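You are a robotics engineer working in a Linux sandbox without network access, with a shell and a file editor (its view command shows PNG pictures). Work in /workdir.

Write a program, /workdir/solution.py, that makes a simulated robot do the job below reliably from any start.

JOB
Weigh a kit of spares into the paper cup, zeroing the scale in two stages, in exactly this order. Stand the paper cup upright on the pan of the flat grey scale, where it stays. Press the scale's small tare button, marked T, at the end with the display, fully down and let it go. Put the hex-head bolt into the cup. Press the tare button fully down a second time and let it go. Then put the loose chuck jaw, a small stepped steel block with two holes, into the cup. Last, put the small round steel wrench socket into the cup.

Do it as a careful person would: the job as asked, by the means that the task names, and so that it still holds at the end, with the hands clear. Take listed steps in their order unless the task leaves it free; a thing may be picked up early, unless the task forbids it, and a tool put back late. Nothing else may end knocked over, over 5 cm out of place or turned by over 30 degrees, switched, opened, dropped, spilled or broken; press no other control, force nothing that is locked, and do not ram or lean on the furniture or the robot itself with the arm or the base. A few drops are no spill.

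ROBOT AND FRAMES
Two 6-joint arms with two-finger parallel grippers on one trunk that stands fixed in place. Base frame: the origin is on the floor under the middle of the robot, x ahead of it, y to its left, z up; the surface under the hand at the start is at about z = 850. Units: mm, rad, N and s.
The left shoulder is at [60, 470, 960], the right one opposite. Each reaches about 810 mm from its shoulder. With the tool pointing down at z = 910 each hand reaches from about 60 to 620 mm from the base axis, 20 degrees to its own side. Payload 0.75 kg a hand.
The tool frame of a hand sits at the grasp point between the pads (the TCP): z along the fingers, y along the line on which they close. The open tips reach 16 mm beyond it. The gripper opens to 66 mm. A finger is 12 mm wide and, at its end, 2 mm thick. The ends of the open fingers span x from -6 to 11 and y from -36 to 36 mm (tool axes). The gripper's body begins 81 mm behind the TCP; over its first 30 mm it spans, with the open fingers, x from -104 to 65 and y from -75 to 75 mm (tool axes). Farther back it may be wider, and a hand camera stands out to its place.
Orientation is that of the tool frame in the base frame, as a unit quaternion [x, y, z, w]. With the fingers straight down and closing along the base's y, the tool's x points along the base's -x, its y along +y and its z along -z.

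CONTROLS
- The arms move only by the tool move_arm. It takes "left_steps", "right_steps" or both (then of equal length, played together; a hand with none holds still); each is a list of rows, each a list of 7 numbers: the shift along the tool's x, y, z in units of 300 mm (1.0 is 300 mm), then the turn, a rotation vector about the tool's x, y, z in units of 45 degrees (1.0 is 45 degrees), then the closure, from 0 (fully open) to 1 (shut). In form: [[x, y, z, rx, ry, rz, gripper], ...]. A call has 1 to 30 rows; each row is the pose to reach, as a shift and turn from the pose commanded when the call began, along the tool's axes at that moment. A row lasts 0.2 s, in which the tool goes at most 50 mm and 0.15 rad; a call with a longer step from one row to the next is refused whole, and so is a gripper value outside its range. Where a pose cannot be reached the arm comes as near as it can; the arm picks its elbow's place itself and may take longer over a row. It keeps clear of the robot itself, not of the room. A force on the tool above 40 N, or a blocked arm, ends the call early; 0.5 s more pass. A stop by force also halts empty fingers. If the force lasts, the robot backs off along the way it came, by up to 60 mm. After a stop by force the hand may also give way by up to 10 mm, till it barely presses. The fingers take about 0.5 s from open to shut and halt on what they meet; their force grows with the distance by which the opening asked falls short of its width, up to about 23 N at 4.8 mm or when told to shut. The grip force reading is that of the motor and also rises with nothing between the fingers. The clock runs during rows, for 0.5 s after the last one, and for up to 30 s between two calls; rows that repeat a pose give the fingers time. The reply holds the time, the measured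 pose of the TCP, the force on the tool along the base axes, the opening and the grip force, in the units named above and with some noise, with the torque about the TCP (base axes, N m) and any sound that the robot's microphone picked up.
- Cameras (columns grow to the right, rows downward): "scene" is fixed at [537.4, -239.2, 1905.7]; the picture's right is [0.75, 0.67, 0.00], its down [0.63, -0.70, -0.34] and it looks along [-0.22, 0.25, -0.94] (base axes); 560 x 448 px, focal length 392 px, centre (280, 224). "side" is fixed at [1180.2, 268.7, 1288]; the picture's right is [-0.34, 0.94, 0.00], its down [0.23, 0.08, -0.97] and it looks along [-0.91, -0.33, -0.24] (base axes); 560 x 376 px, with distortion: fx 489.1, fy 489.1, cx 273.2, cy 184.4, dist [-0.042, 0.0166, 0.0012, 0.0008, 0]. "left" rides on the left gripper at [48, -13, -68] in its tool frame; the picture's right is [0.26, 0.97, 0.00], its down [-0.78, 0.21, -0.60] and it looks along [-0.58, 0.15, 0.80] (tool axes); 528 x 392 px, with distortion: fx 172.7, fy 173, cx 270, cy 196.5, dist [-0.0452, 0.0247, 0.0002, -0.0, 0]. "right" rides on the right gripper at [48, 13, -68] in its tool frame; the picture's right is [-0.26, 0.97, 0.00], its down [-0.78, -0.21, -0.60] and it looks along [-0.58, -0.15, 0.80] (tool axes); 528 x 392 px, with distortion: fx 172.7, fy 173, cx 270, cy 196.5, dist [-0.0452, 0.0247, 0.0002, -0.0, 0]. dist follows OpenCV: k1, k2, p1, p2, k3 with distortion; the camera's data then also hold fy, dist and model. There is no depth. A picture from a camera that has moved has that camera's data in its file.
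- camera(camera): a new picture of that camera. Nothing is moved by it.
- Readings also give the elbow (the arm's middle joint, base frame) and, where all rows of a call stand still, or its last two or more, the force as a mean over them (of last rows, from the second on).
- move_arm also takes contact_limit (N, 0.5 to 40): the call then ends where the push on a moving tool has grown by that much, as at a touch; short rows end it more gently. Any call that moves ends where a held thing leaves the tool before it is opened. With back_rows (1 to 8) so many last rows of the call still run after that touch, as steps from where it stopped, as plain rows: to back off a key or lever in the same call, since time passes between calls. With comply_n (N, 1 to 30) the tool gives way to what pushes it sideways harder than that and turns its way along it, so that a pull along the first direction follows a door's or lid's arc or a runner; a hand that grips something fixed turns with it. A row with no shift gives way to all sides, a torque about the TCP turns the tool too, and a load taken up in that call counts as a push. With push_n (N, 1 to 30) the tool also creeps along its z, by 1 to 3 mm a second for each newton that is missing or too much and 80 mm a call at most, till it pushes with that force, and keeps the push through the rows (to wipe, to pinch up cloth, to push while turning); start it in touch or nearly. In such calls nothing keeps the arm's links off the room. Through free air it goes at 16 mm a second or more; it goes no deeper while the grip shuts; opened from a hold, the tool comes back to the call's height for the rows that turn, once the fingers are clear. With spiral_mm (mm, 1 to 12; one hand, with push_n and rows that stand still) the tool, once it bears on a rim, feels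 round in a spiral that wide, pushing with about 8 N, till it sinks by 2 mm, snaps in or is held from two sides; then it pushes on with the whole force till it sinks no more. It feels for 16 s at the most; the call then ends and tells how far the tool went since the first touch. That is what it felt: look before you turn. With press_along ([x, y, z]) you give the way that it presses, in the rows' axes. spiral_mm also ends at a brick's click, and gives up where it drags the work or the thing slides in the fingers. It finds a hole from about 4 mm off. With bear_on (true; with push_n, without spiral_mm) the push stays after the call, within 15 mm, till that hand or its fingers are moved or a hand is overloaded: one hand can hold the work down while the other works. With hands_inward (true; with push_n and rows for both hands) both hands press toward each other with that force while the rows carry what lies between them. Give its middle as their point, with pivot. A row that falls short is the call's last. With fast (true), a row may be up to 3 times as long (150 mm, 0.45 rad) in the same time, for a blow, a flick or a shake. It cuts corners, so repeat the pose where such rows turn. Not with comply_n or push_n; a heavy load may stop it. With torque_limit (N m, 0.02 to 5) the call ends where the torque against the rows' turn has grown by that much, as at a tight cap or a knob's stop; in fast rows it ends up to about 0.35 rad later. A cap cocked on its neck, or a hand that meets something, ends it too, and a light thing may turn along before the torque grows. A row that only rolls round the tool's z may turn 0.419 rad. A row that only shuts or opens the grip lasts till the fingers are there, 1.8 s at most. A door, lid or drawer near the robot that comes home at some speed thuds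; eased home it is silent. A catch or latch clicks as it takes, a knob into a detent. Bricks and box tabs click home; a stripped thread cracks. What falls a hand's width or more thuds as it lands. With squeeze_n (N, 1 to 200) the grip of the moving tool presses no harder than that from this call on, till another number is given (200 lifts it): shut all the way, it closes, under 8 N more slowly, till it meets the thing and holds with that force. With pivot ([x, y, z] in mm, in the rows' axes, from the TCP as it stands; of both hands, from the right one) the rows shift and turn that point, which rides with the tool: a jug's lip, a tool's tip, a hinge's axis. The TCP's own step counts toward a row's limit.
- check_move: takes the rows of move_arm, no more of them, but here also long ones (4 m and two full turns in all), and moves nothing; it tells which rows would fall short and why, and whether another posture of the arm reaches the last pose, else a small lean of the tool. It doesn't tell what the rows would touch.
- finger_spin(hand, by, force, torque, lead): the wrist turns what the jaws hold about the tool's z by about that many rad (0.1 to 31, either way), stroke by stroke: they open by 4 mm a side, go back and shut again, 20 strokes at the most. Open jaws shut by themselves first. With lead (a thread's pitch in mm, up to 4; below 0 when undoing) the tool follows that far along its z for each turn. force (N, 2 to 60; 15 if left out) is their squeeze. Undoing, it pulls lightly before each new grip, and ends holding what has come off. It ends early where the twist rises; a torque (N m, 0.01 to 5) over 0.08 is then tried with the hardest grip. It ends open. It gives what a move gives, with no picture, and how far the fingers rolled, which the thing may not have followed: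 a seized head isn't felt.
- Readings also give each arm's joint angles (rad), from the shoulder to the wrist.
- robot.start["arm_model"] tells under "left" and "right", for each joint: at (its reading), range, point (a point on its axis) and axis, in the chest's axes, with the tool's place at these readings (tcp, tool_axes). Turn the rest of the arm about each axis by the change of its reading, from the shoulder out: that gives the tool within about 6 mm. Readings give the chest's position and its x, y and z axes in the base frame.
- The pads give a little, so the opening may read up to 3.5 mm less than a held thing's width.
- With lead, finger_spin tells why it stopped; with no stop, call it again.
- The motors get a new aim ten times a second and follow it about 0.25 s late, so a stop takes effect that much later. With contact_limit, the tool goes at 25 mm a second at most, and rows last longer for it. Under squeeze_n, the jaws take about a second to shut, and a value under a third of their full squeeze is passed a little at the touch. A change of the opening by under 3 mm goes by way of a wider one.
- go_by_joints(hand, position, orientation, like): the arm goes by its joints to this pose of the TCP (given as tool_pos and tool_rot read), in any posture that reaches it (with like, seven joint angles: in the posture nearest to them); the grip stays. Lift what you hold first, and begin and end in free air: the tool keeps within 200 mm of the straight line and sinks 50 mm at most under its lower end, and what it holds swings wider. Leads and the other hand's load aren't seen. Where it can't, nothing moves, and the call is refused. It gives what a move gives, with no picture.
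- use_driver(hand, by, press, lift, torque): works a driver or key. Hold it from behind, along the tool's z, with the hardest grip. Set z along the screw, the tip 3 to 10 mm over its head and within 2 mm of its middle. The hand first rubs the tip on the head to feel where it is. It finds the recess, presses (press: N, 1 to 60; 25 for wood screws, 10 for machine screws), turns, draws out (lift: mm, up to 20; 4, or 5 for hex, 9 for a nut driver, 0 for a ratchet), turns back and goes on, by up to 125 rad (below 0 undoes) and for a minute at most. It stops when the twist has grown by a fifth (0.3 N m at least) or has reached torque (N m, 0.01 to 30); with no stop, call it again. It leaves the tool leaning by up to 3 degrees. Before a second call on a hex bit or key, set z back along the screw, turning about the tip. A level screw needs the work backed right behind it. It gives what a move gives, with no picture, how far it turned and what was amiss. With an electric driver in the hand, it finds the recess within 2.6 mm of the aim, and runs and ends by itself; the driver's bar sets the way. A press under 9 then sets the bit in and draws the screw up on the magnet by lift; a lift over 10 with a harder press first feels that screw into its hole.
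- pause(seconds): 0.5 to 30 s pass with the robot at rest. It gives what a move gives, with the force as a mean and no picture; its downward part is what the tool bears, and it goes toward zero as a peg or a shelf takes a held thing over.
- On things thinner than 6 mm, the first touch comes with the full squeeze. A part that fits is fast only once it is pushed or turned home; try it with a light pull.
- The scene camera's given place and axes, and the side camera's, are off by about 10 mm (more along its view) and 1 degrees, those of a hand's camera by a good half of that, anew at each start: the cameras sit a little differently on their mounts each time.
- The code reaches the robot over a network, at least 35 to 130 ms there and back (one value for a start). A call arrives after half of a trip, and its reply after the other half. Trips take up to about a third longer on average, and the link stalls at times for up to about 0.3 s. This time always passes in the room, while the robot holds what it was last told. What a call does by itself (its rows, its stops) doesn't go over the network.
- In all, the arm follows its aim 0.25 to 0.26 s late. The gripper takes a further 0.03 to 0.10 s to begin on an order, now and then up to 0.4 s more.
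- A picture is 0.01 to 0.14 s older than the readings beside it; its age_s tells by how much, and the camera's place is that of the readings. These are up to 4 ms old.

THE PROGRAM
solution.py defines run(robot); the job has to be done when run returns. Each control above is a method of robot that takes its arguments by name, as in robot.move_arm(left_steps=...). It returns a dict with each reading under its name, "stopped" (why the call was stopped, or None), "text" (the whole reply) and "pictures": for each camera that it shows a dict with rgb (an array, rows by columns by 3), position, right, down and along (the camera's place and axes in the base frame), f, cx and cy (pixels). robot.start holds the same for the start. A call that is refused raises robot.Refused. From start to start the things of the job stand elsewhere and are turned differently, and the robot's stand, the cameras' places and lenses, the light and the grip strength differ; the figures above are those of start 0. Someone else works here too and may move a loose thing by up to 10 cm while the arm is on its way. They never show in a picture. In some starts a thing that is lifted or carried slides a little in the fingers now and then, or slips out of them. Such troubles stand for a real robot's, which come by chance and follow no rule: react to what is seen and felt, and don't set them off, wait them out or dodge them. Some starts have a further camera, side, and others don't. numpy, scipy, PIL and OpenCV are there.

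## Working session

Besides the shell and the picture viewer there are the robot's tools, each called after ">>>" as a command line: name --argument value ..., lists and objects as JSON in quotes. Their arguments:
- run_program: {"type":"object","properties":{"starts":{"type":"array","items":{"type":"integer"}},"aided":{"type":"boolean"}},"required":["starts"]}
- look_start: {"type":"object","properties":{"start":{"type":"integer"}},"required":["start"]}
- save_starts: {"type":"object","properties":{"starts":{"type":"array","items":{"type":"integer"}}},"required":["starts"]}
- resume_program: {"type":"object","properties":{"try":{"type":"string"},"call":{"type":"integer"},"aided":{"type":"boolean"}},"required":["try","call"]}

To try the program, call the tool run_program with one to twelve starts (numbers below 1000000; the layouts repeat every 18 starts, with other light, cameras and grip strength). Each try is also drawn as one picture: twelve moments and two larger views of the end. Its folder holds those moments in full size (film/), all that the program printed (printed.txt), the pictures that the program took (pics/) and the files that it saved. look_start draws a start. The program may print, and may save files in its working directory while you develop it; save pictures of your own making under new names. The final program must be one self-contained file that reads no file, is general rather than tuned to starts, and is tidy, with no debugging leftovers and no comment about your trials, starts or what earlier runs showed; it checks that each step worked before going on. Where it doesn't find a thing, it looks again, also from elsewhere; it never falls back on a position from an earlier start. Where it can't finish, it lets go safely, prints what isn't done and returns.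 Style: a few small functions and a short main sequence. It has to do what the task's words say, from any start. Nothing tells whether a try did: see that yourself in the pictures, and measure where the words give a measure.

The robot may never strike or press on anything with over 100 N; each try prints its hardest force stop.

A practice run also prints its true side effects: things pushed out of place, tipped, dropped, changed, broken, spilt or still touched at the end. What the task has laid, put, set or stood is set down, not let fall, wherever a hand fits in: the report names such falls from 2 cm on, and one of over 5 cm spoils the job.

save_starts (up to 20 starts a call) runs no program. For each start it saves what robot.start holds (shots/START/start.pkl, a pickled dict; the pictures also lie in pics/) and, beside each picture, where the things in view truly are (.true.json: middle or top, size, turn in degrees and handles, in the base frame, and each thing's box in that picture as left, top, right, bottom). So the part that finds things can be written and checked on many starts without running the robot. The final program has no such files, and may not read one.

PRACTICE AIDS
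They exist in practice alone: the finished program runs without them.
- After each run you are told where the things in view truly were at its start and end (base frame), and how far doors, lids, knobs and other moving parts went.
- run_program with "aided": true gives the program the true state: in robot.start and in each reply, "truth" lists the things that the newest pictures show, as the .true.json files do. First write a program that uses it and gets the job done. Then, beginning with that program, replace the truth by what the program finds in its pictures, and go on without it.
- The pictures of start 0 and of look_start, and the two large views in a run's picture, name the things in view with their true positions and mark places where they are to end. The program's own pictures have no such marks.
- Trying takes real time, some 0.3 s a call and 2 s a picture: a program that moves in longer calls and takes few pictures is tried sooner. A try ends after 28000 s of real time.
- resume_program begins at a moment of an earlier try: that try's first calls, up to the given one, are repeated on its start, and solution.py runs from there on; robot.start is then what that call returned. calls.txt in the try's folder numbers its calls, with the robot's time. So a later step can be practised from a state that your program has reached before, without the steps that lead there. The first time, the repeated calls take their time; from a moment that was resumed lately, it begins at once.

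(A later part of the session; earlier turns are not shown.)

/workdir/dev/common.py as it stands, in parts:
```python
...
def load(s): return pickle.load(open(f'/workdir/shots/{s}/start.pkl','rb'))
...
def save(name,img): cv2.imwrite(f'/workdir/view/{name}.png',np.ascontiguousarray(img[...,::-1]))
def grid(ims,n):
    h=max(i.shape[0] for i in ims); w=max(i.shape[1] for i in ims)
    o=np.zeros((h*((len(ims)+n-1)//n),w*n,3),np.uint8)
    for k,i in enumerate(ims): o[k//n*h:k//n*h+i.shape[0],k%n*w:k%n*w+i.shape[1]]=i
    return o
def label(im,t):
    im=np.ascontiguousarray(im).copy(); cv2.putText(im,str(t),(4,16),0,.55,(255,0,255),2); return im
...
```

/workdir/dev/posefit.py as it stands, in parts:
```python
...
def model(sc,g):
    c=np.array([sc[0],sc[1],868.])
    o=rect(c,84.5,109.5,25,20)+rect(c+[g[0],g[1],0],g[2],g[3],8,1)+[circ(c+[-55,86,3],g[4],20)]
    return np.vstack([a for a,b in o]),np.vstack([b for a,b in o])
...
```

View /workdir/start0/pics/000_scene.png

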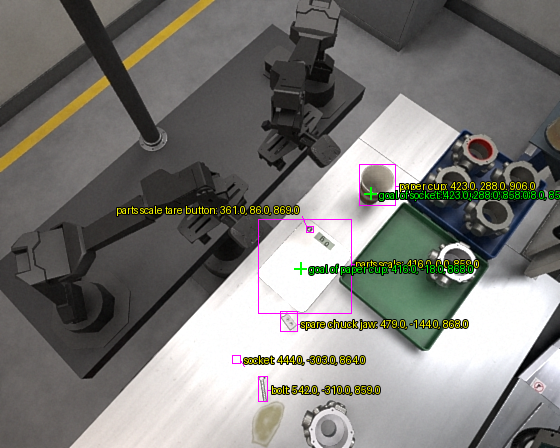

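View /workdir/view/a.png

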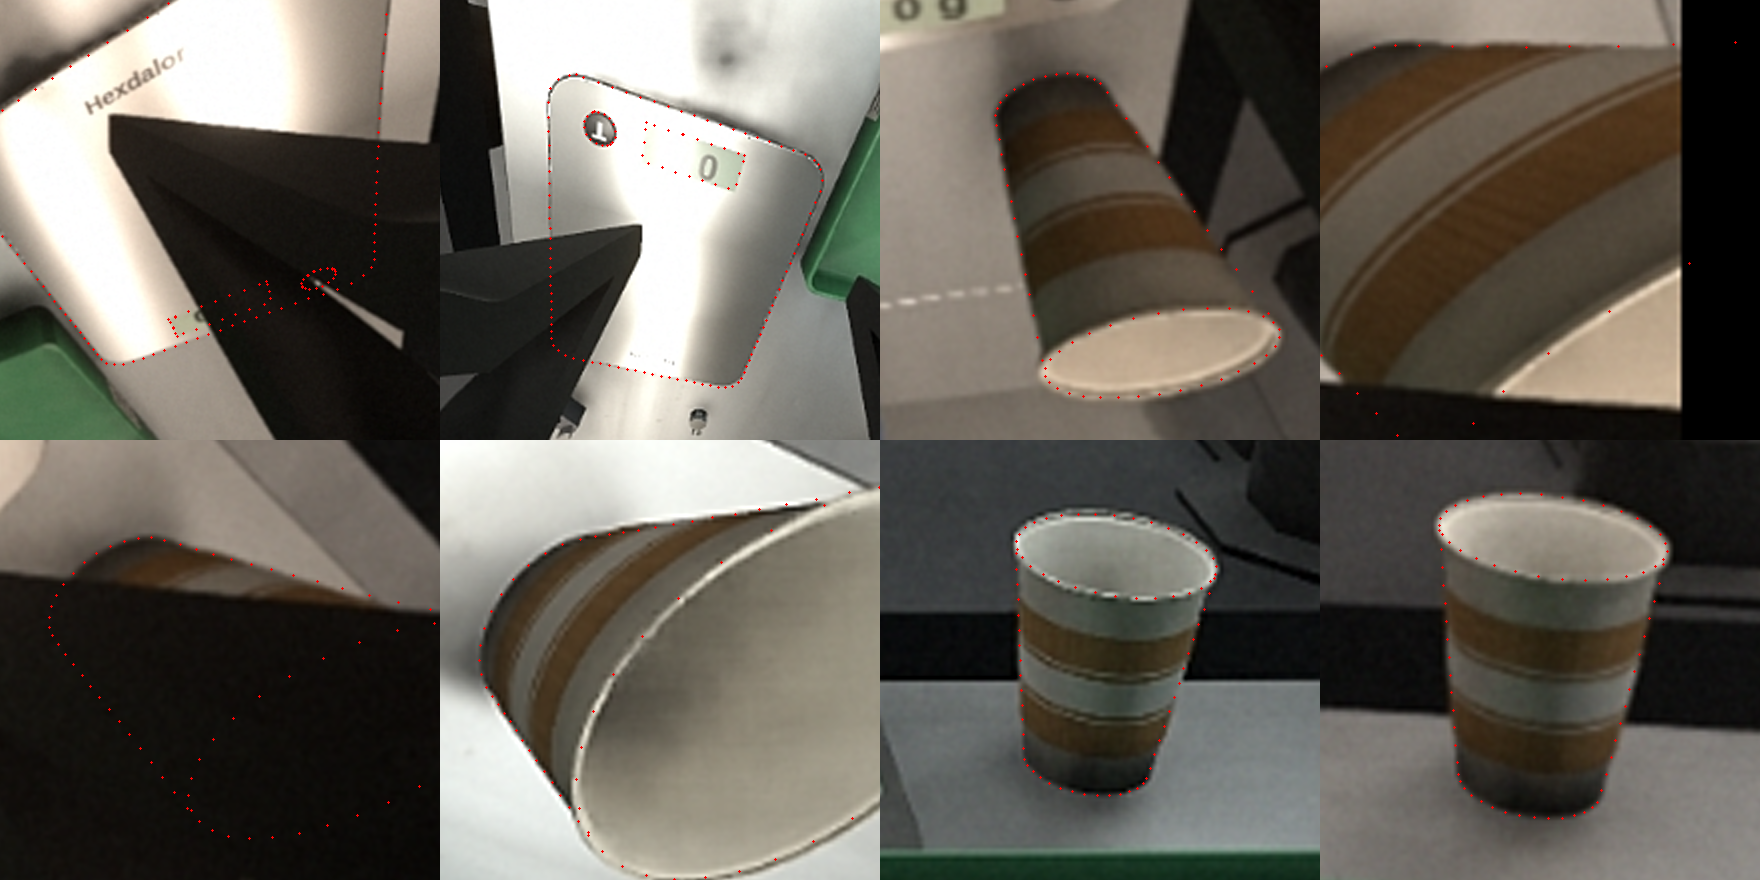

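View /workdir/view/scenes0.png

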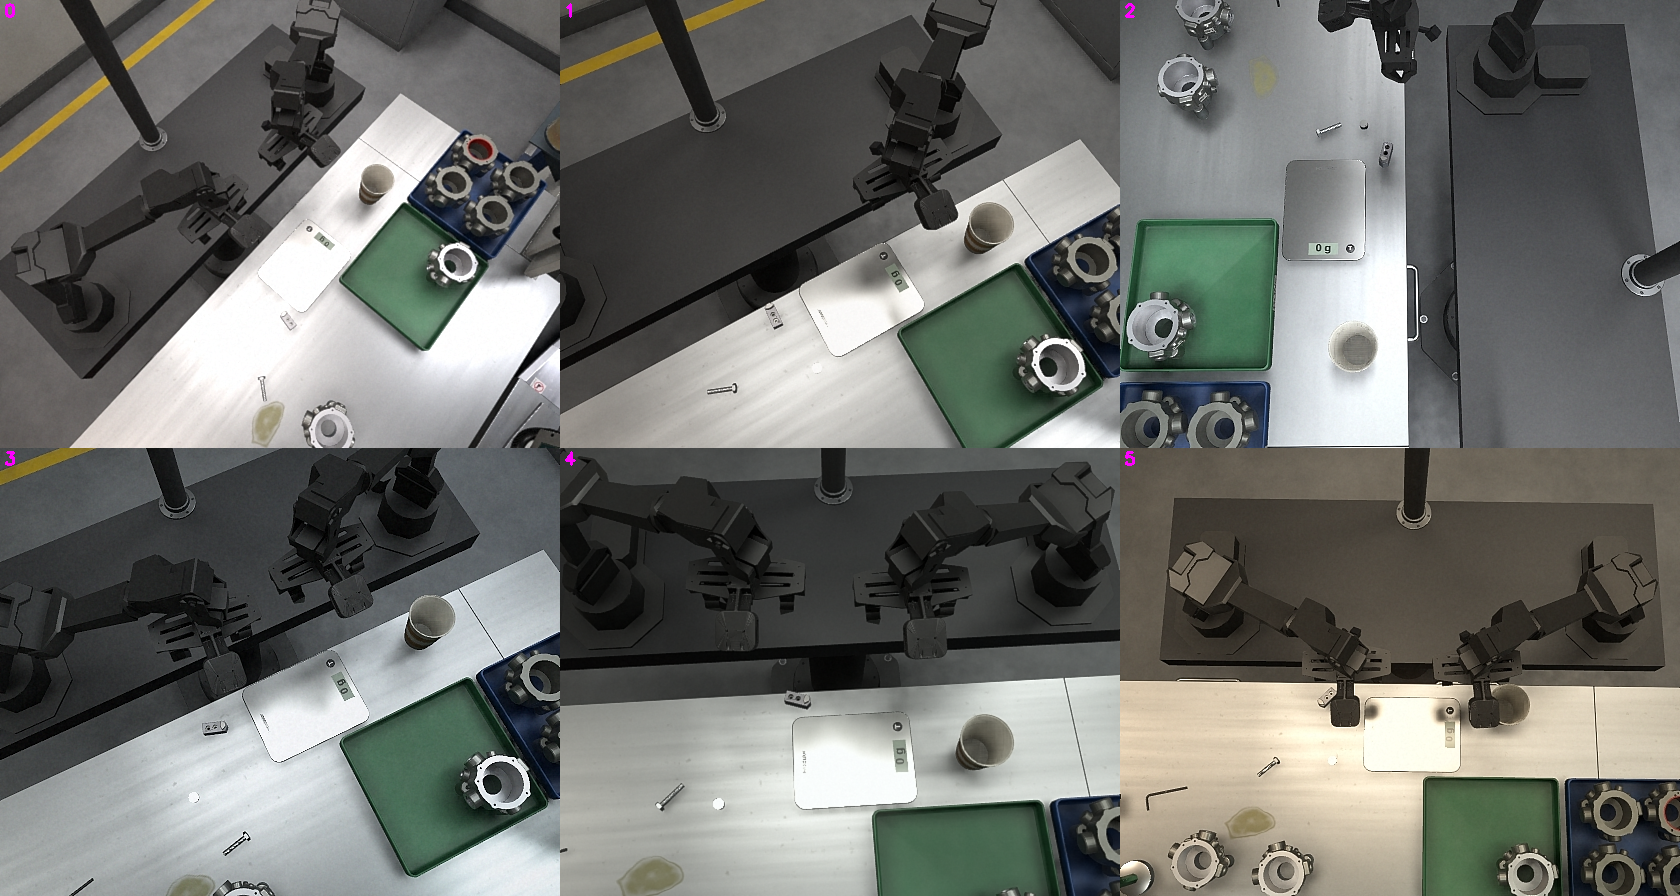

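```bash
cd /workdir; cat solution.py | tail -40; cat runs/004_start17/calls.txt | head -20; python3 -c "
import pickle
d=pickle.load(open('shots/0/start.pkl','rb'))
print(d.keys()); print(d['arm_model']); print({k:v for k,v in d['pictures']['left'].items() if k!='rgb'}); print({k:v for k,v in d['pictures']['scene'].items() if k!='rgb'})
"; cat shots/0/pics/*scene.true.json | head -c 3000
```

```text
    @property
    def p(s): return np.array(s.r[s.h+'_tool_pos'])
    @property
    def R(s): return Rot.from_quat(s.r[s.h+'_tool_rot'])
    def att(s,p,yaw,lean=0,margin=585):
        out=unit([*(np.array(p)-s.sh)[:2],0])
        while True:
            R=Rot.from_rotvec(np.cross(out,[0,0,1])*np.radians(lean))*Rot.from_euler('z',yaw,degrees=True)*Rot.from_euler('y',180,degrees=True)
            if np.linalg.norm(p-R.apply([0,0,200])-s.sh)<margin or lean>80: return R
            lean+=1
    def head(s,p): d=np.array(p)-s.sh; return np.degrees(np.arctan2(d[1],d[0]))
    def go(s,p,R,g=None,step=30,hold=0,**k):
        if g is not None: s.g=g
        p=np.array(p,float)
        d=s.cR.inv().apply(p-s.cp); w=(s.cR.inv()*R).as_rotvec()
        n=int(max(1,np.ceil(np.linalg.norm(d)/step),np.ceil(np.linalg.norm(w)/.11)))
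        rows=[[*(d*i/n/300),*(w*i/n/(np.pi/4)),s.g] for i in range(1,n+1)]
        rows+=rows[-1:]*hold
        t=time.time()
        s.r=s.robot.move_arm(**{s.h+'_steps':rows},**k)
        s.cp,s.cR=p,R
        print(s.h,'want',np.round(p,1),'err',(s.p-p).round(1),np.degrees((s.R*R.inv()).as_rotvec()).round(1),s.r[s.h+'_wrist_force'],s.r[s.h+'_finger_gap'],s.r['stopped'],s.r['clock'],round(time.time()-t,2))
        extra=[l for l in s.r['text'].split('\n') if not l.startswith(('left_','right_','chest','clock','left joints','right joints'))]
        if extra: print('   ',extra)
    def shot(s,tag,cam=None):
        r=s.robot.camera(camera=cam or s.h)
        LOG.append((tag,dict(r),dict(s.r)))
def run(robot):
    T={t['name']:t for t in robot.start['truth']}
    R=Arm(robot,'right');L=Arm(robot,'left')
    L.go([280,420,1150],L.att([280,420,1150],0))
    p=np.array([560,-230,1010.])
    sd=robot.start['pictures']['side']['position']; yaw=np.degrees(np.arctan2(sd[1]-p[1],sd[0]-p[0]))
    for y,g in ((yaw,.7),(yaw+90,.7)):
        R.go(p,R.att(p,y),g,hold=2); R.shot(f'side {y}','side')
    R.go([280,-420,1150],R.att([280,-420,1150],0))
    c=np.array(T['paper cup']['centre'])
    for yaw,off,z in ((-40,[-60,60,0],1090),(-40,[0,0,0],1050),(-40,[0,0,0],1000)):
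        p=np.array([c[0],c[1],z])+off; L.go(p,L.att(p,yaw),hold=1); L.shot(f'cup {z}')
    pickle.dump(LOG,open('log.pkl','wb'))
1 3.0 s move_arm
2 6.1 s move_arm
3 6.2 s camera
4 10.3 s move_arm
5 10.4 s camera
6 14.1 s move_arm
7 16.3 s move_arm
8 16.4 s camera
9 18.1 s move_arm
10 18.2 s camera
11 19.5 s move_arm
12 19.6 s camera
dict_keys(['stopped', 'text', 'clock', 'left_tool_pos', 'left_tool_rot', 'left_wrist_force', 'left_moment', 'left_finger_gap', 'left_grasp_force', 'left_joint angles', 'left_elbow', 'right_tool_pos', 'right_tool_rot', 'right_wrist_force', 'right_moment', 'right_finger_gap', 'right_grasp_force', 'right_joint angles', 'right_elbow', 'chest position', 'chest axes', 'pictures', 'arm_model'])
{'left': {'at': [1.0451, 0.30142, 0.0, 0.85643, 0.00297, 1.99491, 1.04423], 'range': [[-3.05433, 3.05433], [-1.81514, 1.22173], [0.0, 0.0], [0.03491, 3.10669], [-3.05433, 3.05433], [-1.8326, 2.19911], [-3.05433, 3.05433]], 'point': [[60.0, 470.0, -48.0], [60.0, 470.0, 0.0], [60.0, 470.0, 0.0], [133.2, 343.8, 268.8], [225.1, 185.3, 349.1], [271.1, 106.1, 389.2], [270.3, 106.9, 284.5]], 'axis': [[0.0, 0.0, -1.0], [0.865, 0.5018, 0.0], [0.0, 0.0, 0.0], [0.865, 0.5018, 0.0], [-0.4596, 0.7923, -0.4013], [0.8656, 0.5007, -0.0028], [0.008, -0.0082, 0.9999]], 'slides': [False, False, False, False, False, False, False], 'tcp': [269.6, 107.7, 189.5], 'tool_axes': [[-1.0, 0.0014, 0.0072], [0.0014, 1.0, 0.0082], [-0.0072, 0.0082, -0.9999]]}, 'right': {'at': [1.04109, 0.24016, 0.0, 0.94998, 0.00244, 1.9628, 1.03917], 'range': [[-3.05433, 3.05433], [-1.81514, 1.22173], [0.0, 0.0], [0.03491, 3.10669], [-3.05433, 3.05433], [-1.8326, 2.19911], [-3.05433, 3.05433]], 'point': [[60.0, -470.0, -48.1], [60.0, -470.0, 0.0], [60.0, -470.0, 0.0], [125.3, -358.5, 277.2], [219.1, -198.3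, 351.5], [266.0, -118.1, 388.7], [265.2, -119.1, 283.9]], 'axis': [[0.0, 0.0, 1.0], [-0.8629, 0.5053, 0.0], [0.0, 0.0, 0.0], [-0.8629, 0.5053, 0.0], [0.4692, 0.8012, 0.3715], [-0.8634, 0.5045, 0.0023], [-0.0077, -0.0087, -0.9999]], 'slides': [False, False, False, False, False, False, False], 'tcp': [264.6, -119.9, 188.9], 'tool_axes': [[-1.0, -0.002, 0.007], [-0.002, 1.0, -0.0087], [-0.0069, -0.0087, -0.9999]]}}
{'position': array([ 222.4,   94.6, 1217.9]), 'right': array([-0.255 ,  0.9669,  0.0097]), 'down': array([0.7799, 0.1997, 0.5933]), 'along': array([ 0.5717,  0.1589, -0.805 ]), 'f': 172.7, 'cx': 270.0, 'cy': 196.5, 'fy': 173.0, 'dist': array([-0.0452,  0.0247,  0.0002, -0.    ,  0.    ]), 'model': 'radial', 'age_s': 0.021}
{'position': array([ 537.4, -239.2, 1905.7]), 'right': array([0.7468, 0.665 , 0.    ]), 'down': array([ 0.6261, -0.7031, -0.3371]), 'along': array([-0.2242,  0.2518, -0.9415]), 'f': 392.3, 'cx': 280.0, 'cy': 224.0, 'age_s': 0.035}
{"time_s": 0.0, "things": [{"name": "paper cup", "centre": [423.0, 288.0, 906.0], "size": [90.0, 88.0, 112.0], "yaw": -170.0, "tilt": 0, "foot_top_z": [850.0, 962.0], "box": [359, 164, 395, 205]}, {"name": "parts scale pan", "top": [416.0, -18.0, 868.0], "size": [146.0, 140.0], "yaw": -180.0}, {"name": "parts scale tare button", "centre": [361.0, 86.0, 869.0], "handles": [[361.0, 86.0, 871.0]], "moves": "slides", "axis": [0.0, 0.0, -1.0], "now": -0.0, "shut_open": [0.0, 2.0], "box": [306, 226, 313, 232]}, {"name": "bolt", "centre": [542.0, -310.0, 859.0], "size": [58.0, 20.0, 17.0], "yaw": -40.0, "tilt": 0, "foot_top_z": [850.0, 867.0], "box": [258, 376, 267, 401]}, {"name": "spare chuck jaw", "centre": [479.0, -144.0, 868.0], "size": [50.0, 21.0, 36.0], "yaw": -12.0, "tilt": 0, "foot_top_z": [850.0, 886.0], "box": [280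, 311, 297, 331]}, {"name": "socket", "centre": [444.0, -303.0, 864.0], "size": [26.0, 23.0, 28.0], "yaw": 167.0, "tilt": 0, "foot_top_z": [850.0, 878.0], "box": [232, 355, 240, 363]}, {"name": "parts scale", "centre": [416.0, 0.0, 859.0], "size": [170.0, 220.0, 18.0], "yaw": -180.0, "tilt": 0, "foot_top_z": [850.0, 868.0], "box": [258, 219, 351, 313]}]}
```

```bash
cd /workdir/dev; cat > t1.py <<'E'
from common import *
L=pickle.load(open('../runs/002_start0/log.pkl','rb'))
for i,(t,r,rd) in enumerate(L): print(i,t,list(r['pictures']),rd['right_finger_gap'],rd['right_tool_pos'])
ims=[]
for i in (0,3,7,10,12,len(L)-1,len(L)-2,len(L)-3,len(L)-4):
    p=list(L[i][1]['pictures'].values())[0]
    ims.append(label((255*(p['rgb']/255)**.6).astype('u1'),i))
save('a',grid(ims,3))
E
python3 t1.py
```

```text
0 scale 250 0 ['right'] 66.1 [324.2, -65.8, 1125.9]
1 scale 150 0 ['right'] 66.1 [354.6, -41.0, 1069.0]
2 scale 100 0 ['right'] 66.1 [395.2, -0.9, 950.5]
3 scale 100 45 ['right'] 66.1 [395.7, -3.3, 944.8]
4 scale 100 90 ['right'] 66.1 [396.4, -2.8, 932.3]
5 scale 150 -45 ['right'] 66.1 [393.3, -6.2, 968.2]
6 scale 60 0 ['right'] 66.1 [395.1, -1.7, 899.3]
7 bolt 150 ['right'] 66.1 [542.0, -312.1, 1009.3]
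8 bolt 70 ['right'] 66.1 [542.1, -310.4, 919.0]
9 spare chuck jaw 150 ['right'] 66.1 [478.3, -143.0, 999.8]
10 spare chuck jaw 70 ['right'] 66.1 [478.8, -144.1, 916.4]
11 socket 150 ['right'] 66.1 [443.7, -304.3, 999.0]
12 socket 70 ['right'] 66.1 [443.8, -302.8, 919.6]
13 grip 0 ['right'] 66.1 [400.5, -201.7, 1095.3]
14 grip side 0 ['side'] 66.1 [400.5, -201.7, 1095.3]
15 grip 0.25 ['right'] 50.0 [400.1, -201.3, 1095.4]
16 grip side 0.25 ['side'] 50.0 [400.1, -201.3, 1095.4]
17 grip 0.5 ['right'] 32.9 [400.1, -201.1, 1095.4]
18 grip side 0.5 ['side'] 32.9 [400.1, -201.1, 1095.4]
19 grip 0.75 ['right'] 16.0 [400.1, -201.0, 1095.2]
20 grip side 0.75 ['side'] 16.0 [400.1, -201.0, 1095.2]
21 grip 1 ['right'] 0.0 [400.2, -200.7, 1095.2]
22 grip side 1 ['side'] 0.0 [400.2, -200.7, 1095.2]
```

View /workdir/view/a.png

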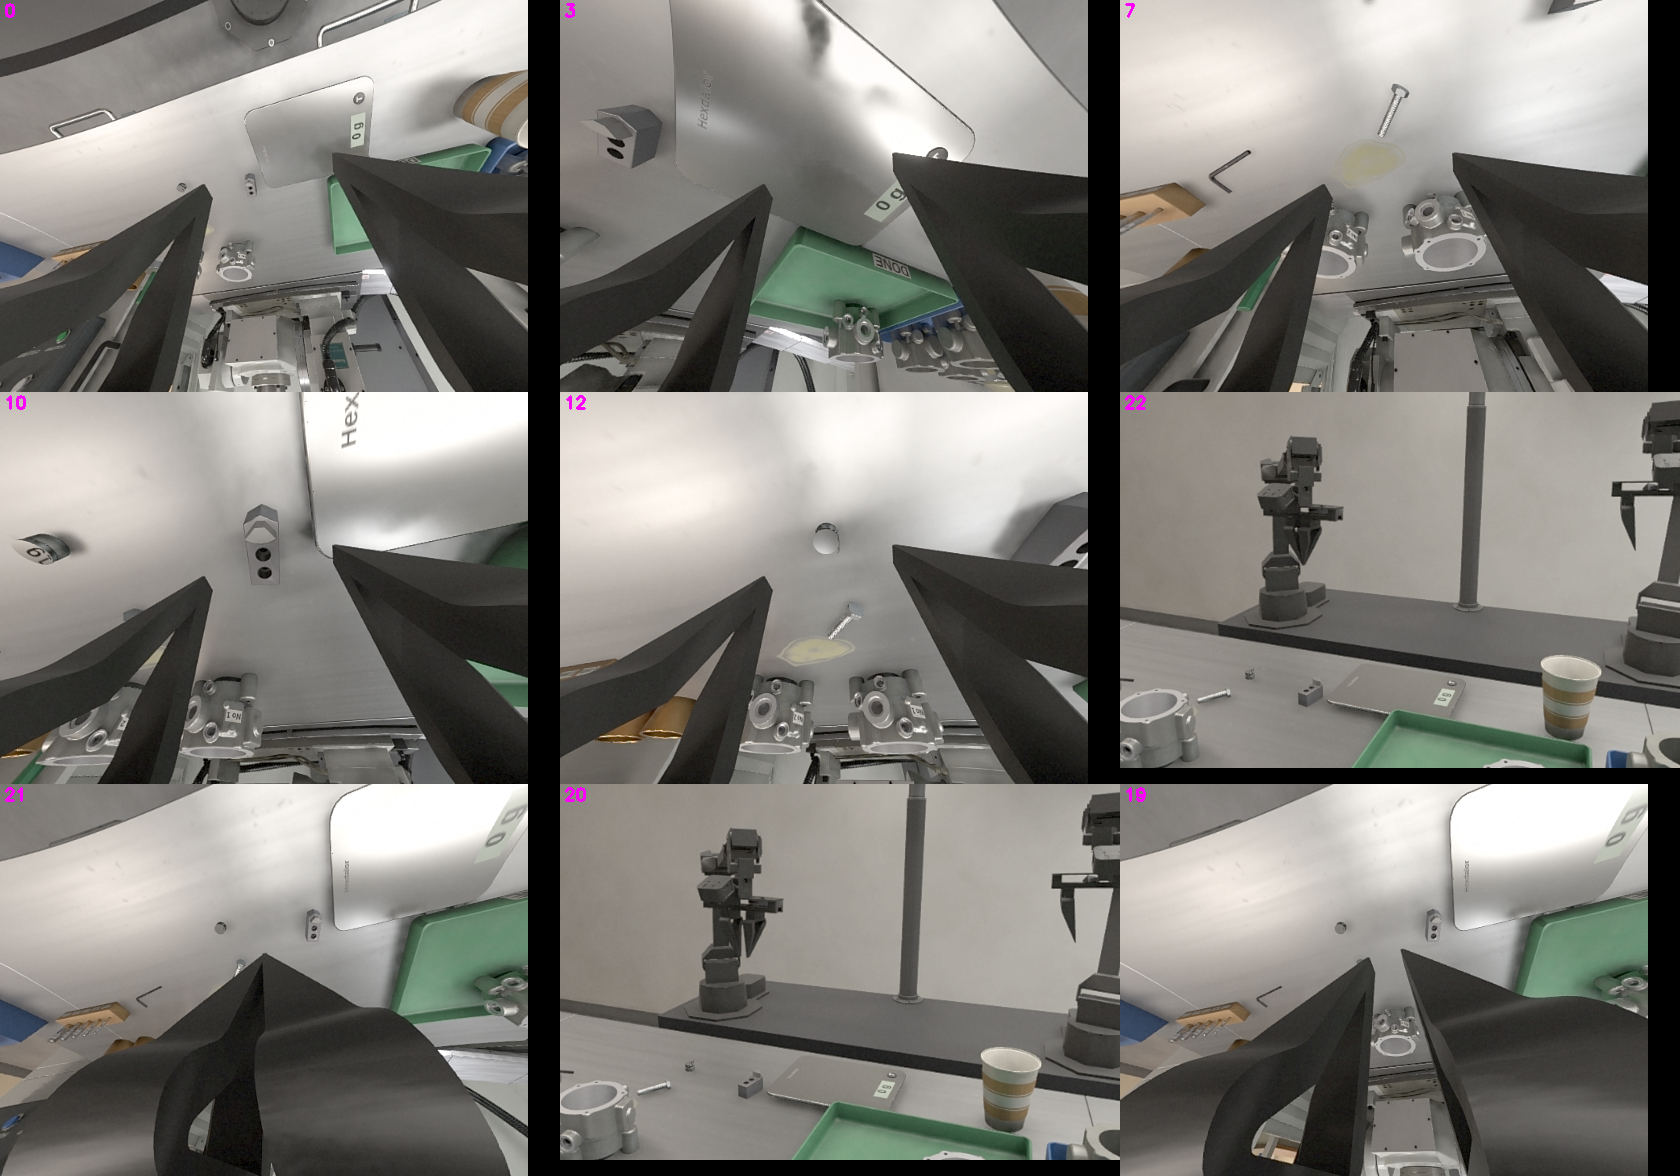

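```bash
cd /workdir/dev; cat > core.py <<'E'
import cv2
import numpy as np
from scipy.ndimage import gaussian_filter, map_coordinates
from scipy.optimize import least_squares
from scipy.spatial import ConvexHull
from scipy.spatial.transform import Rotation as Rot

BENCH, PAN, CUP_HEIGHT = 850.0, 868.0, 112.0
TIPS = np.array([5.0, 0.0, 16.0])
UP = np.array([0.0, 0.0, 1.0])
norm = np.linalg.norm


class Trouble(Exception):
    pass


def unit(v):
    return v / norm(v, axis=-1, keepdims=True)


def turn(axis, degrees):
    return Rot.from_rotvec(np.radians(degrees) * np.asarray(axis)).as_matrix()


def grid(*axes):
    return np.stack(np.meshgrid(*axes, indexing="ij"), -1).reshape(-1, len(axes)).astype(float)


def span(half, step):
    return np.arange(-(half // step), half // step + 1) * step


def ring(radius, z, x=0.0, y=0.0, n=16):
    a = np.arange(n) * 2 * np.pi / n
    return np.c_[x + radius * np.cos(a), y + radius * np.sin(a), np.full(n, z)]


def prism(outline, *levels):
    return np.array([(p[0], p[1], z) for p in outline for z in levels])


def edges(pieces, step):
    rows = []
    for corners in pieces:
        hull = ConvexHull(corners)
        for i, k in np.ndindex(hull.neighbors.shape):
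            j = hull.neighbors[i, k]
            a, b = corners[np.delete(hull.simplices[i], k)]
            faces = hull.equations[[i, j], :3]
            if i < j and faces[0] @ faces[1] < 0.9999:
                n = max(1, round(norm(b - a) / step))
                rows += [(a + (b - a) * (t + 0.5) / n, unit(b - a), *faces) for t in range(n)]
    return np.array(rows)


def lines(paths, step):
    rows = []
    for path in paths:
        for a, b in zip(path, path[1:]):
            n = max(1, round(norm(b - a) / step))
            rows += [(a + (b - a) * (t + 0.5) / n, unit(b - a), UP, -UP) for t in range(n)]
    return np.array(rows)


def closed(points):
    return np.r_[points, points[:1]]


def placed(shape, pose):
    pose = np.asarray(pose, float)[..., None, None, :]
    c, s = np.cos(pose[..., 3]), np.sin(pose[..., 3])
    x, y, z = np.moveaxis(shape, -1, 0)
    out = np.stack(np.broadcast_arrays(c * x - s * y, s * x + c * y, z), -1)
    out[..., :1, :] += pose[..., :3]
    return out


def scale_shape():
    corners = ring(18.4, 18) @ turn(UP, 11.25).T
    corners[:, :2] += np.sign(corners[:, :2]) * [66.8, 91.2]
    display = prism([(-30.1, 74.5), (30.7, 74.5), (30.7, 97.1), (-30.1, 97.1)], 18)
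    return np.r_[lines([closed(corners)], 10), lines([closed(display), closed(ring(9.4, 21, -55, 86))], 5)]


def bolt_pieces():
    head, shank = prism(ring(9.8, 0, n=6), -29, -22), prism(ring(5, 0), -22, 29)
    return [piece[:, [2, 0, 1]] @ turn((0, 1, 0), 4).T + 7 * UP for piece in (head, shank)]


def jaw_pieces():
    body = [(25, 10.5), (25, -10.5), (-19, 10.5), (-19, -10.5), (-25, 0.5), (-25, -0.5)]
    step = [(-12, 10.5), (-12, -10.5), (-9.5, 0), (-22, 3), (-22, -3)]
    return [prism(body, 0, 26), prism(step, 26, 36)] + [prism(ring(4.7, 0, x, n=10), 25.9, 26) for x in (0, 14)]


SCALE = scale_shape()
CUP = edges([np.r_[ring(29, 0, n=32), ring(44.5, CUP_HEIGHT, n=32)]], 12)
BOLT = edges(bolt_pieces(), 5)
JAW = edges(jaw_pieces(), 5)
SOCKET = edges([prism(ring(10, 0, n=20), 0, 14)], 4)
FINGER = np.array([(7.2, 15.4, -20), (5.2, 0, 0), (-5.2, 0, 0), (-12.2, 1.8, -20)])


class View:
    def __init__(self, picture):
        self.picture = picture
        self.position = picture["position"]
        self.axes = np.array([picture[k] for k in ("right", "down", "along")])
        image = np.sqrt(picture["rgb"].astype("f4") + 8)
        slope = [gaussian_filter(image, (s, s, 0), order=(0, 1, 0)) + 1j * gaussian_filter(image, (s, s, 0), order=(1, 0, 0)) for s in (0.8, 2.5)]
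        field = ((slope[0] - slope[1]) ** 2).mean(-1)
        self.field = gaussian_filter(field, 0.6)
        self.floor = max(0.04 ** 2, 6 * np.median(abs(self.field)))
        self.sharp = self.field / (abs(self.field) + self.floor)
        self.soft = gaussian_filter(self.sharp, 1.2)
        self.open = np.pad(np.ones(np.subtract(field.shape, 6), bool), 3)

    def project(self, points):
        p = self.picture
        local = (points - self.position) @ self.axes.T
        z = (local[..., 0] + 1j * local[..., 1]) / np.maximum(local[..., 2], 1)
        k, r2 = p.get("dist", (0, 0)), np.minimum(z.real ** 2 + z.imag ** 2, 4)
        return p["f"] * z * (1 + k[0] * r2 + k[1] * r2 ** 2) + p["cx"] - 0.5 + 1j * (p["cy"] - 0.5)

    def at(self, image, px):
        h, w = image.shape[:2]
        return image[np.clip(np.rint(px.imag), 0, h - 1).astype(int), np.clip(np.rint(px.real), 0, w - 1).astype(int)]

    def hide(self, corners):
        px = self.project(corners)
        hull = cv2.convexHull(np.c_[px.real, px.imag].clip(-1e4, 1e4).astype(np.int32))
        cover = cv2.fillConvexPoly(np.zeros(self.open.shape, np.uint8), hull, 1)
        self.open &= cv2.dilate(cover, np.ones((9, 9))) == 0

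    def trace(self, shape):
        point, tangent, face1, face2 = np.moveaxis(shape, -2, 0)
        sight = self.position - point
        front1, front2 = (face1 * sight).sum(-1) > 0, (face2 * sight).sum(-1) > 0
        drawn = (front1 != front2) | front1 & ((face1 * face2).sum(-1) < 0.85)
        px = self.project(point)
        normal = 1j * (self.project(point + 0.1 * tangent) - px) + 1e-9
        return px, normal / abs(normal), drawn

    def score(self, shape, field):
        px, normal, drawn = self.trace(shape)
        seen = drawn & self.at(self.open, px)
        match = (self.at(field, px) / normal ** 2).real
        return (match * seen).sum(-1) / np.maximum(seen.sum(-1), 0.7 * drawn.sum(-1) + 1)

    def snap(self, shape, reach):
        px, normal, drawn = self.trace(shape)
        steps = np.arange(-reach, reach + 0.1, 0.2)
        probe = px[:, None] + normal[:, None] * steps
        match = (map_coordinates(self.field, [probe.imag, probe.real], order=1) / normal[:, None] ** 2).real
        best = (gaussian_filter(match, (0, 2)) * np.exp(-(steps / reach) ** 2)).argmax(1)
        strength = np.maximum(match[np.arange(len(px)), best], 0)
        weight = strength / (strength + self.floor) * drawn * self.at(self.open, px)
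        return px + normal * steps[best], weight / normal


def fit(scene, start, spread, reaches=(4, 3, 2), found=None):
    x = np.array(start, float)

    def misfit(x):
        gaps = [((view.project(shape[:, 0]) - px) * across).real for (view, shape), (px, across) in zip(scene(x), found)]
        return np.concatenate([*gaps, (x - start) / spread])

    for reach in reaches:
        found = found or [view.snap(shape, reach) for view, shape in scene(x)]
        x, found = least_squares(misfit, x, loss="soft_l1", f_scale=0.5, x_scale=spread, max_nfev=15).x, None
    return x


def rank(view, shape, poses):
    """The poses that fit best, best first: many are tried on a few edge samples, the better ones on more."""
    order = np.random.default_rng(0).permutation(len(shape))
    for share in (4, 2, 1):
        part = shape[order[:len(shape) // share]]
        scores = np.concatenate([view.score(placed(part, chunk), view.soft) for chunk in np.array_split(poses, len(poses) // 500 + 1)])
        poses = poses[np.argsort(-scores)[:max(500, len(poses) // 10)]]
    return poses


def refine(view, shape, pose, rise=0.3):
    pose = fit(lambda p: [(view, placed(shape, p))], pose, np.array([20, 20, rise, 0.3]))
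    return view.score(placed(shape, pose), view.sharp), pose


class Arm:
    def __init__(self, robot, side):
        self.robot, self.side, self.reading = robot, side, robot.start
        self.model = robot.start["arm_model"][side]
        self.chest = np.array(robot.start["chest position"])
        self.shoulder = self.chest + self.model["point"][1]
        self.flaws = np.r_[0, 0.02, np.zeros(7), 12.0]
        self.closure = 0.0
        self.find_camera(robot.start["pictures"][side])

    def read(self, name):
        return np.array(self.reading[f"{self.side}_{name}"])

    def find_camera(self, picture):
        s = np.sign(self.shoulder[1])
        right, along = unit(np.array([(0.256 * s, 0.9667, 0), (-0.577, 0.153 * s, 0.802)]))
        view = View(picture)
        view.position, view.axes = np.array([48, -13 * s, -68]) - TIPS, np.array([right, np.cross(along, right), along])
        finger = FINGER + (0, self.read("finger_gap") / 2 + 0.5, 0)
        shape = lines([finger, finger * (1, -1, 1)], 2)
        shift = rank(view, shape, grid(span(14, 1.5), span(14, 1.5), span(16, 2), 0))[0]
        shift = fit(lambda p: [(view, placed(shape, p))], shift, np.array([20, 20, 20, 1e-4]), (3, 2))
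        self.lens, self.lens_axes = view.position - shift[:3], view.axes

    def forward(self, joints, flaws):
        m, axes, shift = self.model, np.eye(3), self.chest + flaws[7:]
        turns = Rot.from_rotvec(np.array(m["axis"]) * (joints + flaws[:7] - m["at"])[:, None]).as_matrix()
        for point, joint in zip(np.array(m["point"]), turns):
            shift, axes = shift + axes @ (point - joint @ point), axes @ joint
        tool = axes @ np.transpose(m["tool_axes"])
        return shift + axes @ m["tcp"] + tool @ TIPS, tool

    def pose(self):
        return self.forward(self.read("joint angles"), self.flaws)

    def outward(self, point):
        return unit((point - self.shoulder) * (1, 1, 0))

    def attitude(self, point, twist=0, lean=0):
        x, y, _ = self.outward(point)
        return turn((y, -x, 0), lean) @ turn(UP, np.degrees(np.arctan2(y, x)) + twist) @ np.diag([-1, 1, -1])

    def lean_for(self, point, back=0):
        for lean in range(70):
            wrist = point - (216 + back) * self.attitude(point, 0, lean)[:, 2]
            if norm(wrist - self.shoulder - self.flaws[7:]) < 585:
                break
        return lean

    def move(self, tips, axes, step=35, **options):
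        here, now = self.pose()
        shift = Rot.from_quat(self.read("tool_rot")).inv().apply(tips - here)
        spin = Rot.from_matrix(now.T @ axes).as_rotvec()
        n = int(min(30, 1 + max(norm(shift) / step, norm(spin) / 0.12)))
        rows = [[*(shift * t / 300), *(spin * t * 4 / np.pi), self.closure] for t in np.arange(1, n + 1) / n]
        self.play(rows, pivot=TIPS.tolist(), **options)

    def play(self, rows, **options):
        self.reading = self.robot.move_arm(**{f"{self.side}_steps": rows}, **options)

    def grip(self, gap, **options):
        self.closure = float(np.clip(1 - gap / 66, 0, 1))
        self.play([[0] * 6 + [self.closure]] * 2, **options)

    def aim(self, view, flaws):
        tips, axes = self.forward(view.joints, flaws)
        view.position, view.axes = tips + axes @ self.lens, self.lens_axes @ axes.T
        return view

    def look(self):
        view = View(self.robot.camera(camera=self.side)["pictures"][self.side])
        view.joints = self.read("joint angles")
        self.aim(view, self.flaws)
        tips, axes = self.pose()
        finger = np.r_[FINGER[1:3], FINGER[[0, 3]] * (2.4, 3.5, 3.5)] + (0, self.read("finger_gap") / 2, 0)
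        for sign in (1, -1):
            view.hide(tips + finger * (1, sign, 1) @ axes.T)
        return view

    def look_at(self, point, distance, twist=0, lean=0):
        axes = self.attitude(point, twist, max(lean, self.lean_for(point, distance)))
        self.move(point - distance * axes[:, 2], axes)
        return self.look()

    def park(self):
        spot = self.shoulder * (1, 0.9, 1) + (200, 0, 190)
        self.move(spot, self.attitude(spot))


def calibrate(arm, scale):
    shape, start = placed(SCALE, scale), arm.flaws
    spread = np.r_[0.04, 0.03, 0.03, 0.03, 0.08, 0.04, 0.08, 20, 20, 15]
    views, found = [], []
    for distance, twist, lean in ((260, 0, 0), (190, 60, 0), (190, -60, 0), (240, 0, 35), (150, 0, 0)):
        view = arm.look_at(scale[:3] + 18 * UP, distance, twist, lean)
        wide = 60 if len(views) < 3 else 25
        poses = scale + grid(span(wide, 4), span(wide, 4), span(15, 15), span(0.18, 0.03))
        score, pose = refine(view, SCALE, rank(view, SCALE, poses)[0], 20)
        note(f"cal {arm.side} {score:.2f} {(pose - scale).round(2)}")
        if score > 0.3:
            views.append(view)
            found.append(view.snap(placed(SCALE, pose), 3))
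            arm.flaws = fit(lambda flaws: [(arm.aim(v, flaws), shape) for v in views], start, spread, found=found)
    note(f"flaws {np.degrees(arm.flaws[:7]).round(1)} {arm.flaws[7:].round(1)} lens {arm.lens.round(1)} " + str([round(arm.aim(v, arm.flaws).score(shape, v.sharp), 2) for v in views]))


def note(text):
    pass
E
cat > dbg.py <<'E'


import pickle, time
LOG, NOTES, TRUE = [], [], {}
np.set_printoptions(suppress=True, linewidth=200, precision=2)


def note(text):
    NOTES.append(str(text))


def _truth(r):
    for t in r.get("truth", []) or []:
        TRUE[t["name"]] = t


_move, _play, _look = Arm.move, Arm.play, Arm.look


def move(self, tips, axes, *a, **k):
    _move(self, tips, axes, *a, **k)
    p, A = self.pose()
    note(f"    {self.side[0]} to {np.round(tips)} err {(p - tips).round(1)} {np.degrees(Rot.from_matrix(A @ axes.T).as_rotvec()).round(1)} F {self.read('wrist_force')} gap {self.read('finger_gap')} t {self.reading['clock']} #{self.robot.n}")


def play(self, rows, **k):
    _play(self, rows, **k)
    extra = [l for l in self.reading["text"].split("\n") if l and not l.startswith(("left_", "right_", "chest", "clock", "left joints", "right joints"))]
    if extra or self.reading["stopped"]:
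        note(f"    !! {self.reading['stopped']} {extra}"[:400])


def look(self):
    v = _look(self)
    LOG.append(dict(cam=self.side, pic=v.picture, joints=v.joints, flaws=self.flaws.copy(), lens=self.lens, gap=float(self.read("finger_gap")), position=v.position, axes=v.axes, truth=dict(TRUE), n=self.robot.n))
    note(f"  look {len(LOG) - 1}")
    return v


Arm.move, Arm.play, Arm.look = move, play, look


class Spy:
    def __init__(self, robot):
        self.r, self.start, self.Refused, self.n = robot, robot.start, robot.Refused, 0
        _truth(robot.start)

    def move_arm(self, **k):
        self.n += 1
        r = self.r.move_arm(**k)
        return r

    def camera(self, camera):
        self.n += 1
        r = self.r.camera(camera=camera)
        _truth(r)
        if camera in ("scene", "side"):
            LOG.append(dict(cam=camera, pic=r["pictures"][camera], truth=dict(TRUE), n=self.n))
            note(f"  look {len(LOG) - 1} {camera}")
        return r

    def __getattr__(self, k):
        self.n += 1
        return getattr(self.r, k)


def logged(f):
    def run(robot):
        import traceback
        t = time.time()
        try:
            f(Spy(robot))
        except Exception:
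            note(traceback.format_exc())
            print(traceback.format_exc()[-600:])
        finally:
            note(f"real {time.time() - t:.0f} cpu {time.process_time():.0f}")
            pickle.dump(dict(log=LOG, start=robot.start), open("log.pkl", "wb"))
            open("notes.txt", "w").write("\n".join(NOTES))
    return run
E
cat > exp1.py <<'E'


def settle(arm, p, A, n=3, **k):
    for _ in range(n):
        arm.move(p, A, **k)


def true(robot, name):
    robot.camera(camera="scene")
    t = TRUE[name]
    note(f"TRUE {name} { {k: v for k, v in t.items() if k not in ('box', 'name')} }")
    return t


@logged
def run(robot):
    L, R = Arm(robot, "left"), Arm(robot, "right")
    L.park(); R.park()
    scale = np.r_[true(robot, "parts scale")["centre"][:2], 850, 0]
    calibrate(L, scale)
    c = np.r_[TRUE["paper cup"]["centre"][:2], 850 + 112]
    goal = scale[:3] + (0, -18, 18 + 112)
    lean = L.lean_for(goal + 30 * UP)
    def pinch(c):
        A = L.attitude(c, 0, lean)
        side = A[:, 1]
        A = turn(L.outward(c), -8) @ A
        return c + side * 41 - 18 * UP, A
    p, A = pinch(c)
    note(f"lean {lean} A {A}")
    L.move(L.pose()[0] + 60 * UP, L.pose()[1])
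    L.move(p + 110 * UP, A); L.grip(35); L.look()
    settle(L, p + 45 * UP, A, 4); L.look()
    settle(L, p, A, 2); L.look()
    L.grip(0); note(f"gap {L.read('finger_gap')} {L.read('grasp_force')}"); L.look(); true(robot, "paper cup")
    settle(L, p + 50 * UP, A, 2); true(robot, "paper cup"); L.look()
    p, A = pinch(goal)
    settle(L, p + 30 * UP, A, 3); true(robot, "paper cup"); L.look(); robot.camera(camera="side")
    settle(L, p, A, 2, step=10); true(robot, "paper cup"); L.look()
    L.grip(30); true(robot, "paper cup")
    L.move(p - 70 * A[:, 2] + 20 * UP, A); true(robot, "paper cup"); L.look()
    b = scale[:3] + (-55, 86, 21)
    lean = max(20, L.lean_for(b, 60))
    A = L.attitude(b, 0, lean)
    L.move(b - 160 * A[:, 2], A); L.look()
    L.grip(0)
    settle(L, b - 60 * A[:, 2], A, 1); L.look()
    settle(L, b + 15 * UP, A, 4); L.look()
    for z in (5, 0, -3, -3, -3, -3):
        L.move(b + z * UP, A, step=8); true(robot, "parts scale tare button")
    L.look()
    L.move(b - 120 * A[:, 2], A); L.look()
    L.park()
    calibrate(R, scale)
    t = true(robot, "socket"); s = np.r_[t["centre"][:2], 850]
    R.look_at(s, 150)
    A = R.attitude(s, 0, R.lean_for(s, 50))
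    settle(R, s + 40 * UP, A, 4); R.look()
    settle(R, s + 6 * UP, A, 2); R.look()
    R.grip(0); note(f"gap {R.read('finger_gap')} {R.read('grasp_force')}"); R.look(); true(robot, "socket")
    R.move(s + 190 * UP, R.attitude(s, 0, R.lean_for(s + 190 * UP))); R.look(); true(robot, "socket")
    c = np.r_[true(robot, "paper cup")["centre"][:2], 868 + 112]
    lean = R.lean_for(c + 30 * UP); note(f"lean {lean}")
    A = R.attitude(c, 0, lean)
    R.move(c + 50 * UP, A)
    settle(R, c + 20 * UP + 3 * A[:, 0], A, 3); R.look()
    for d in (20, 40, 50, 56, 62, 68, 74, 80):
        R.move(c + 3 * A[:, 0] + d * A[:, 2], A, step=10); true(robot, "paper cup"); R.look(); robot.camera(camera="side")
E
cat core.py dbg.py exp1.py > ../solution.py; cat > t2.py <<'E'
from common import *
import core as C, time
class Rb: pass
rb=Rb(); rb.start=load(0)
t=time.time(); a=C.Arm(rb,'right'); print(time.time()-t,a.lens,a.pose(),rb.start['right_tool_pos'])
print(len(C.SCALE),len(C.CUP),len(C.BOLT),len(C.JAW),len(C.SOCKET))
L=pickle.load(open('../runs/002_start0/log.pkl','rb'))
ims=[]
for i in (0,15,17,19,21,7):
    _,r,rd=L[i]; a.reading=rd; rb.camera=lambda camera:r
    v=a.look(); im=v.picture['rgb'].copy(); im[~v.open]=im[~v.open]*[1,1,1]//2+[80,0,0]; ims.append(im)
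    if i==0:
        t=time.time(); sc=np.r_[416,0,850,0.]; poses = sc + C.grid(C.span(60, 4), C.span(60, 4), C.span(15, 15), C.span(0.18, 0.03)); p=C.rank(v,C.SCALE,poses)[0]; print(len(poses),time.time()-t,p,C.refine(v,C.SCALE,p,20),time.time()-t)
save('a',grid(ims,3))
E
python3 t2.py
```

```text
0.1338977813720703 [ 43.78  13.15 -78.03] (array([ 261.76, -117.23, 1136.77]), array([[-1.  , -0.  , -0.02],
       [-0.  ,  1.  , -0.03],
       [ 0.02, -0.03, -1.  ]])) [264.7, -119.7, 1148.9]
128 352 222 172 120
37479 0.49070262908935547 [404.    -8.   850.     0.03] (np.float64(0.8725173267431081), array([403.99,  -7.24, 844.44,   0.01])) 0.5064578056335449
```

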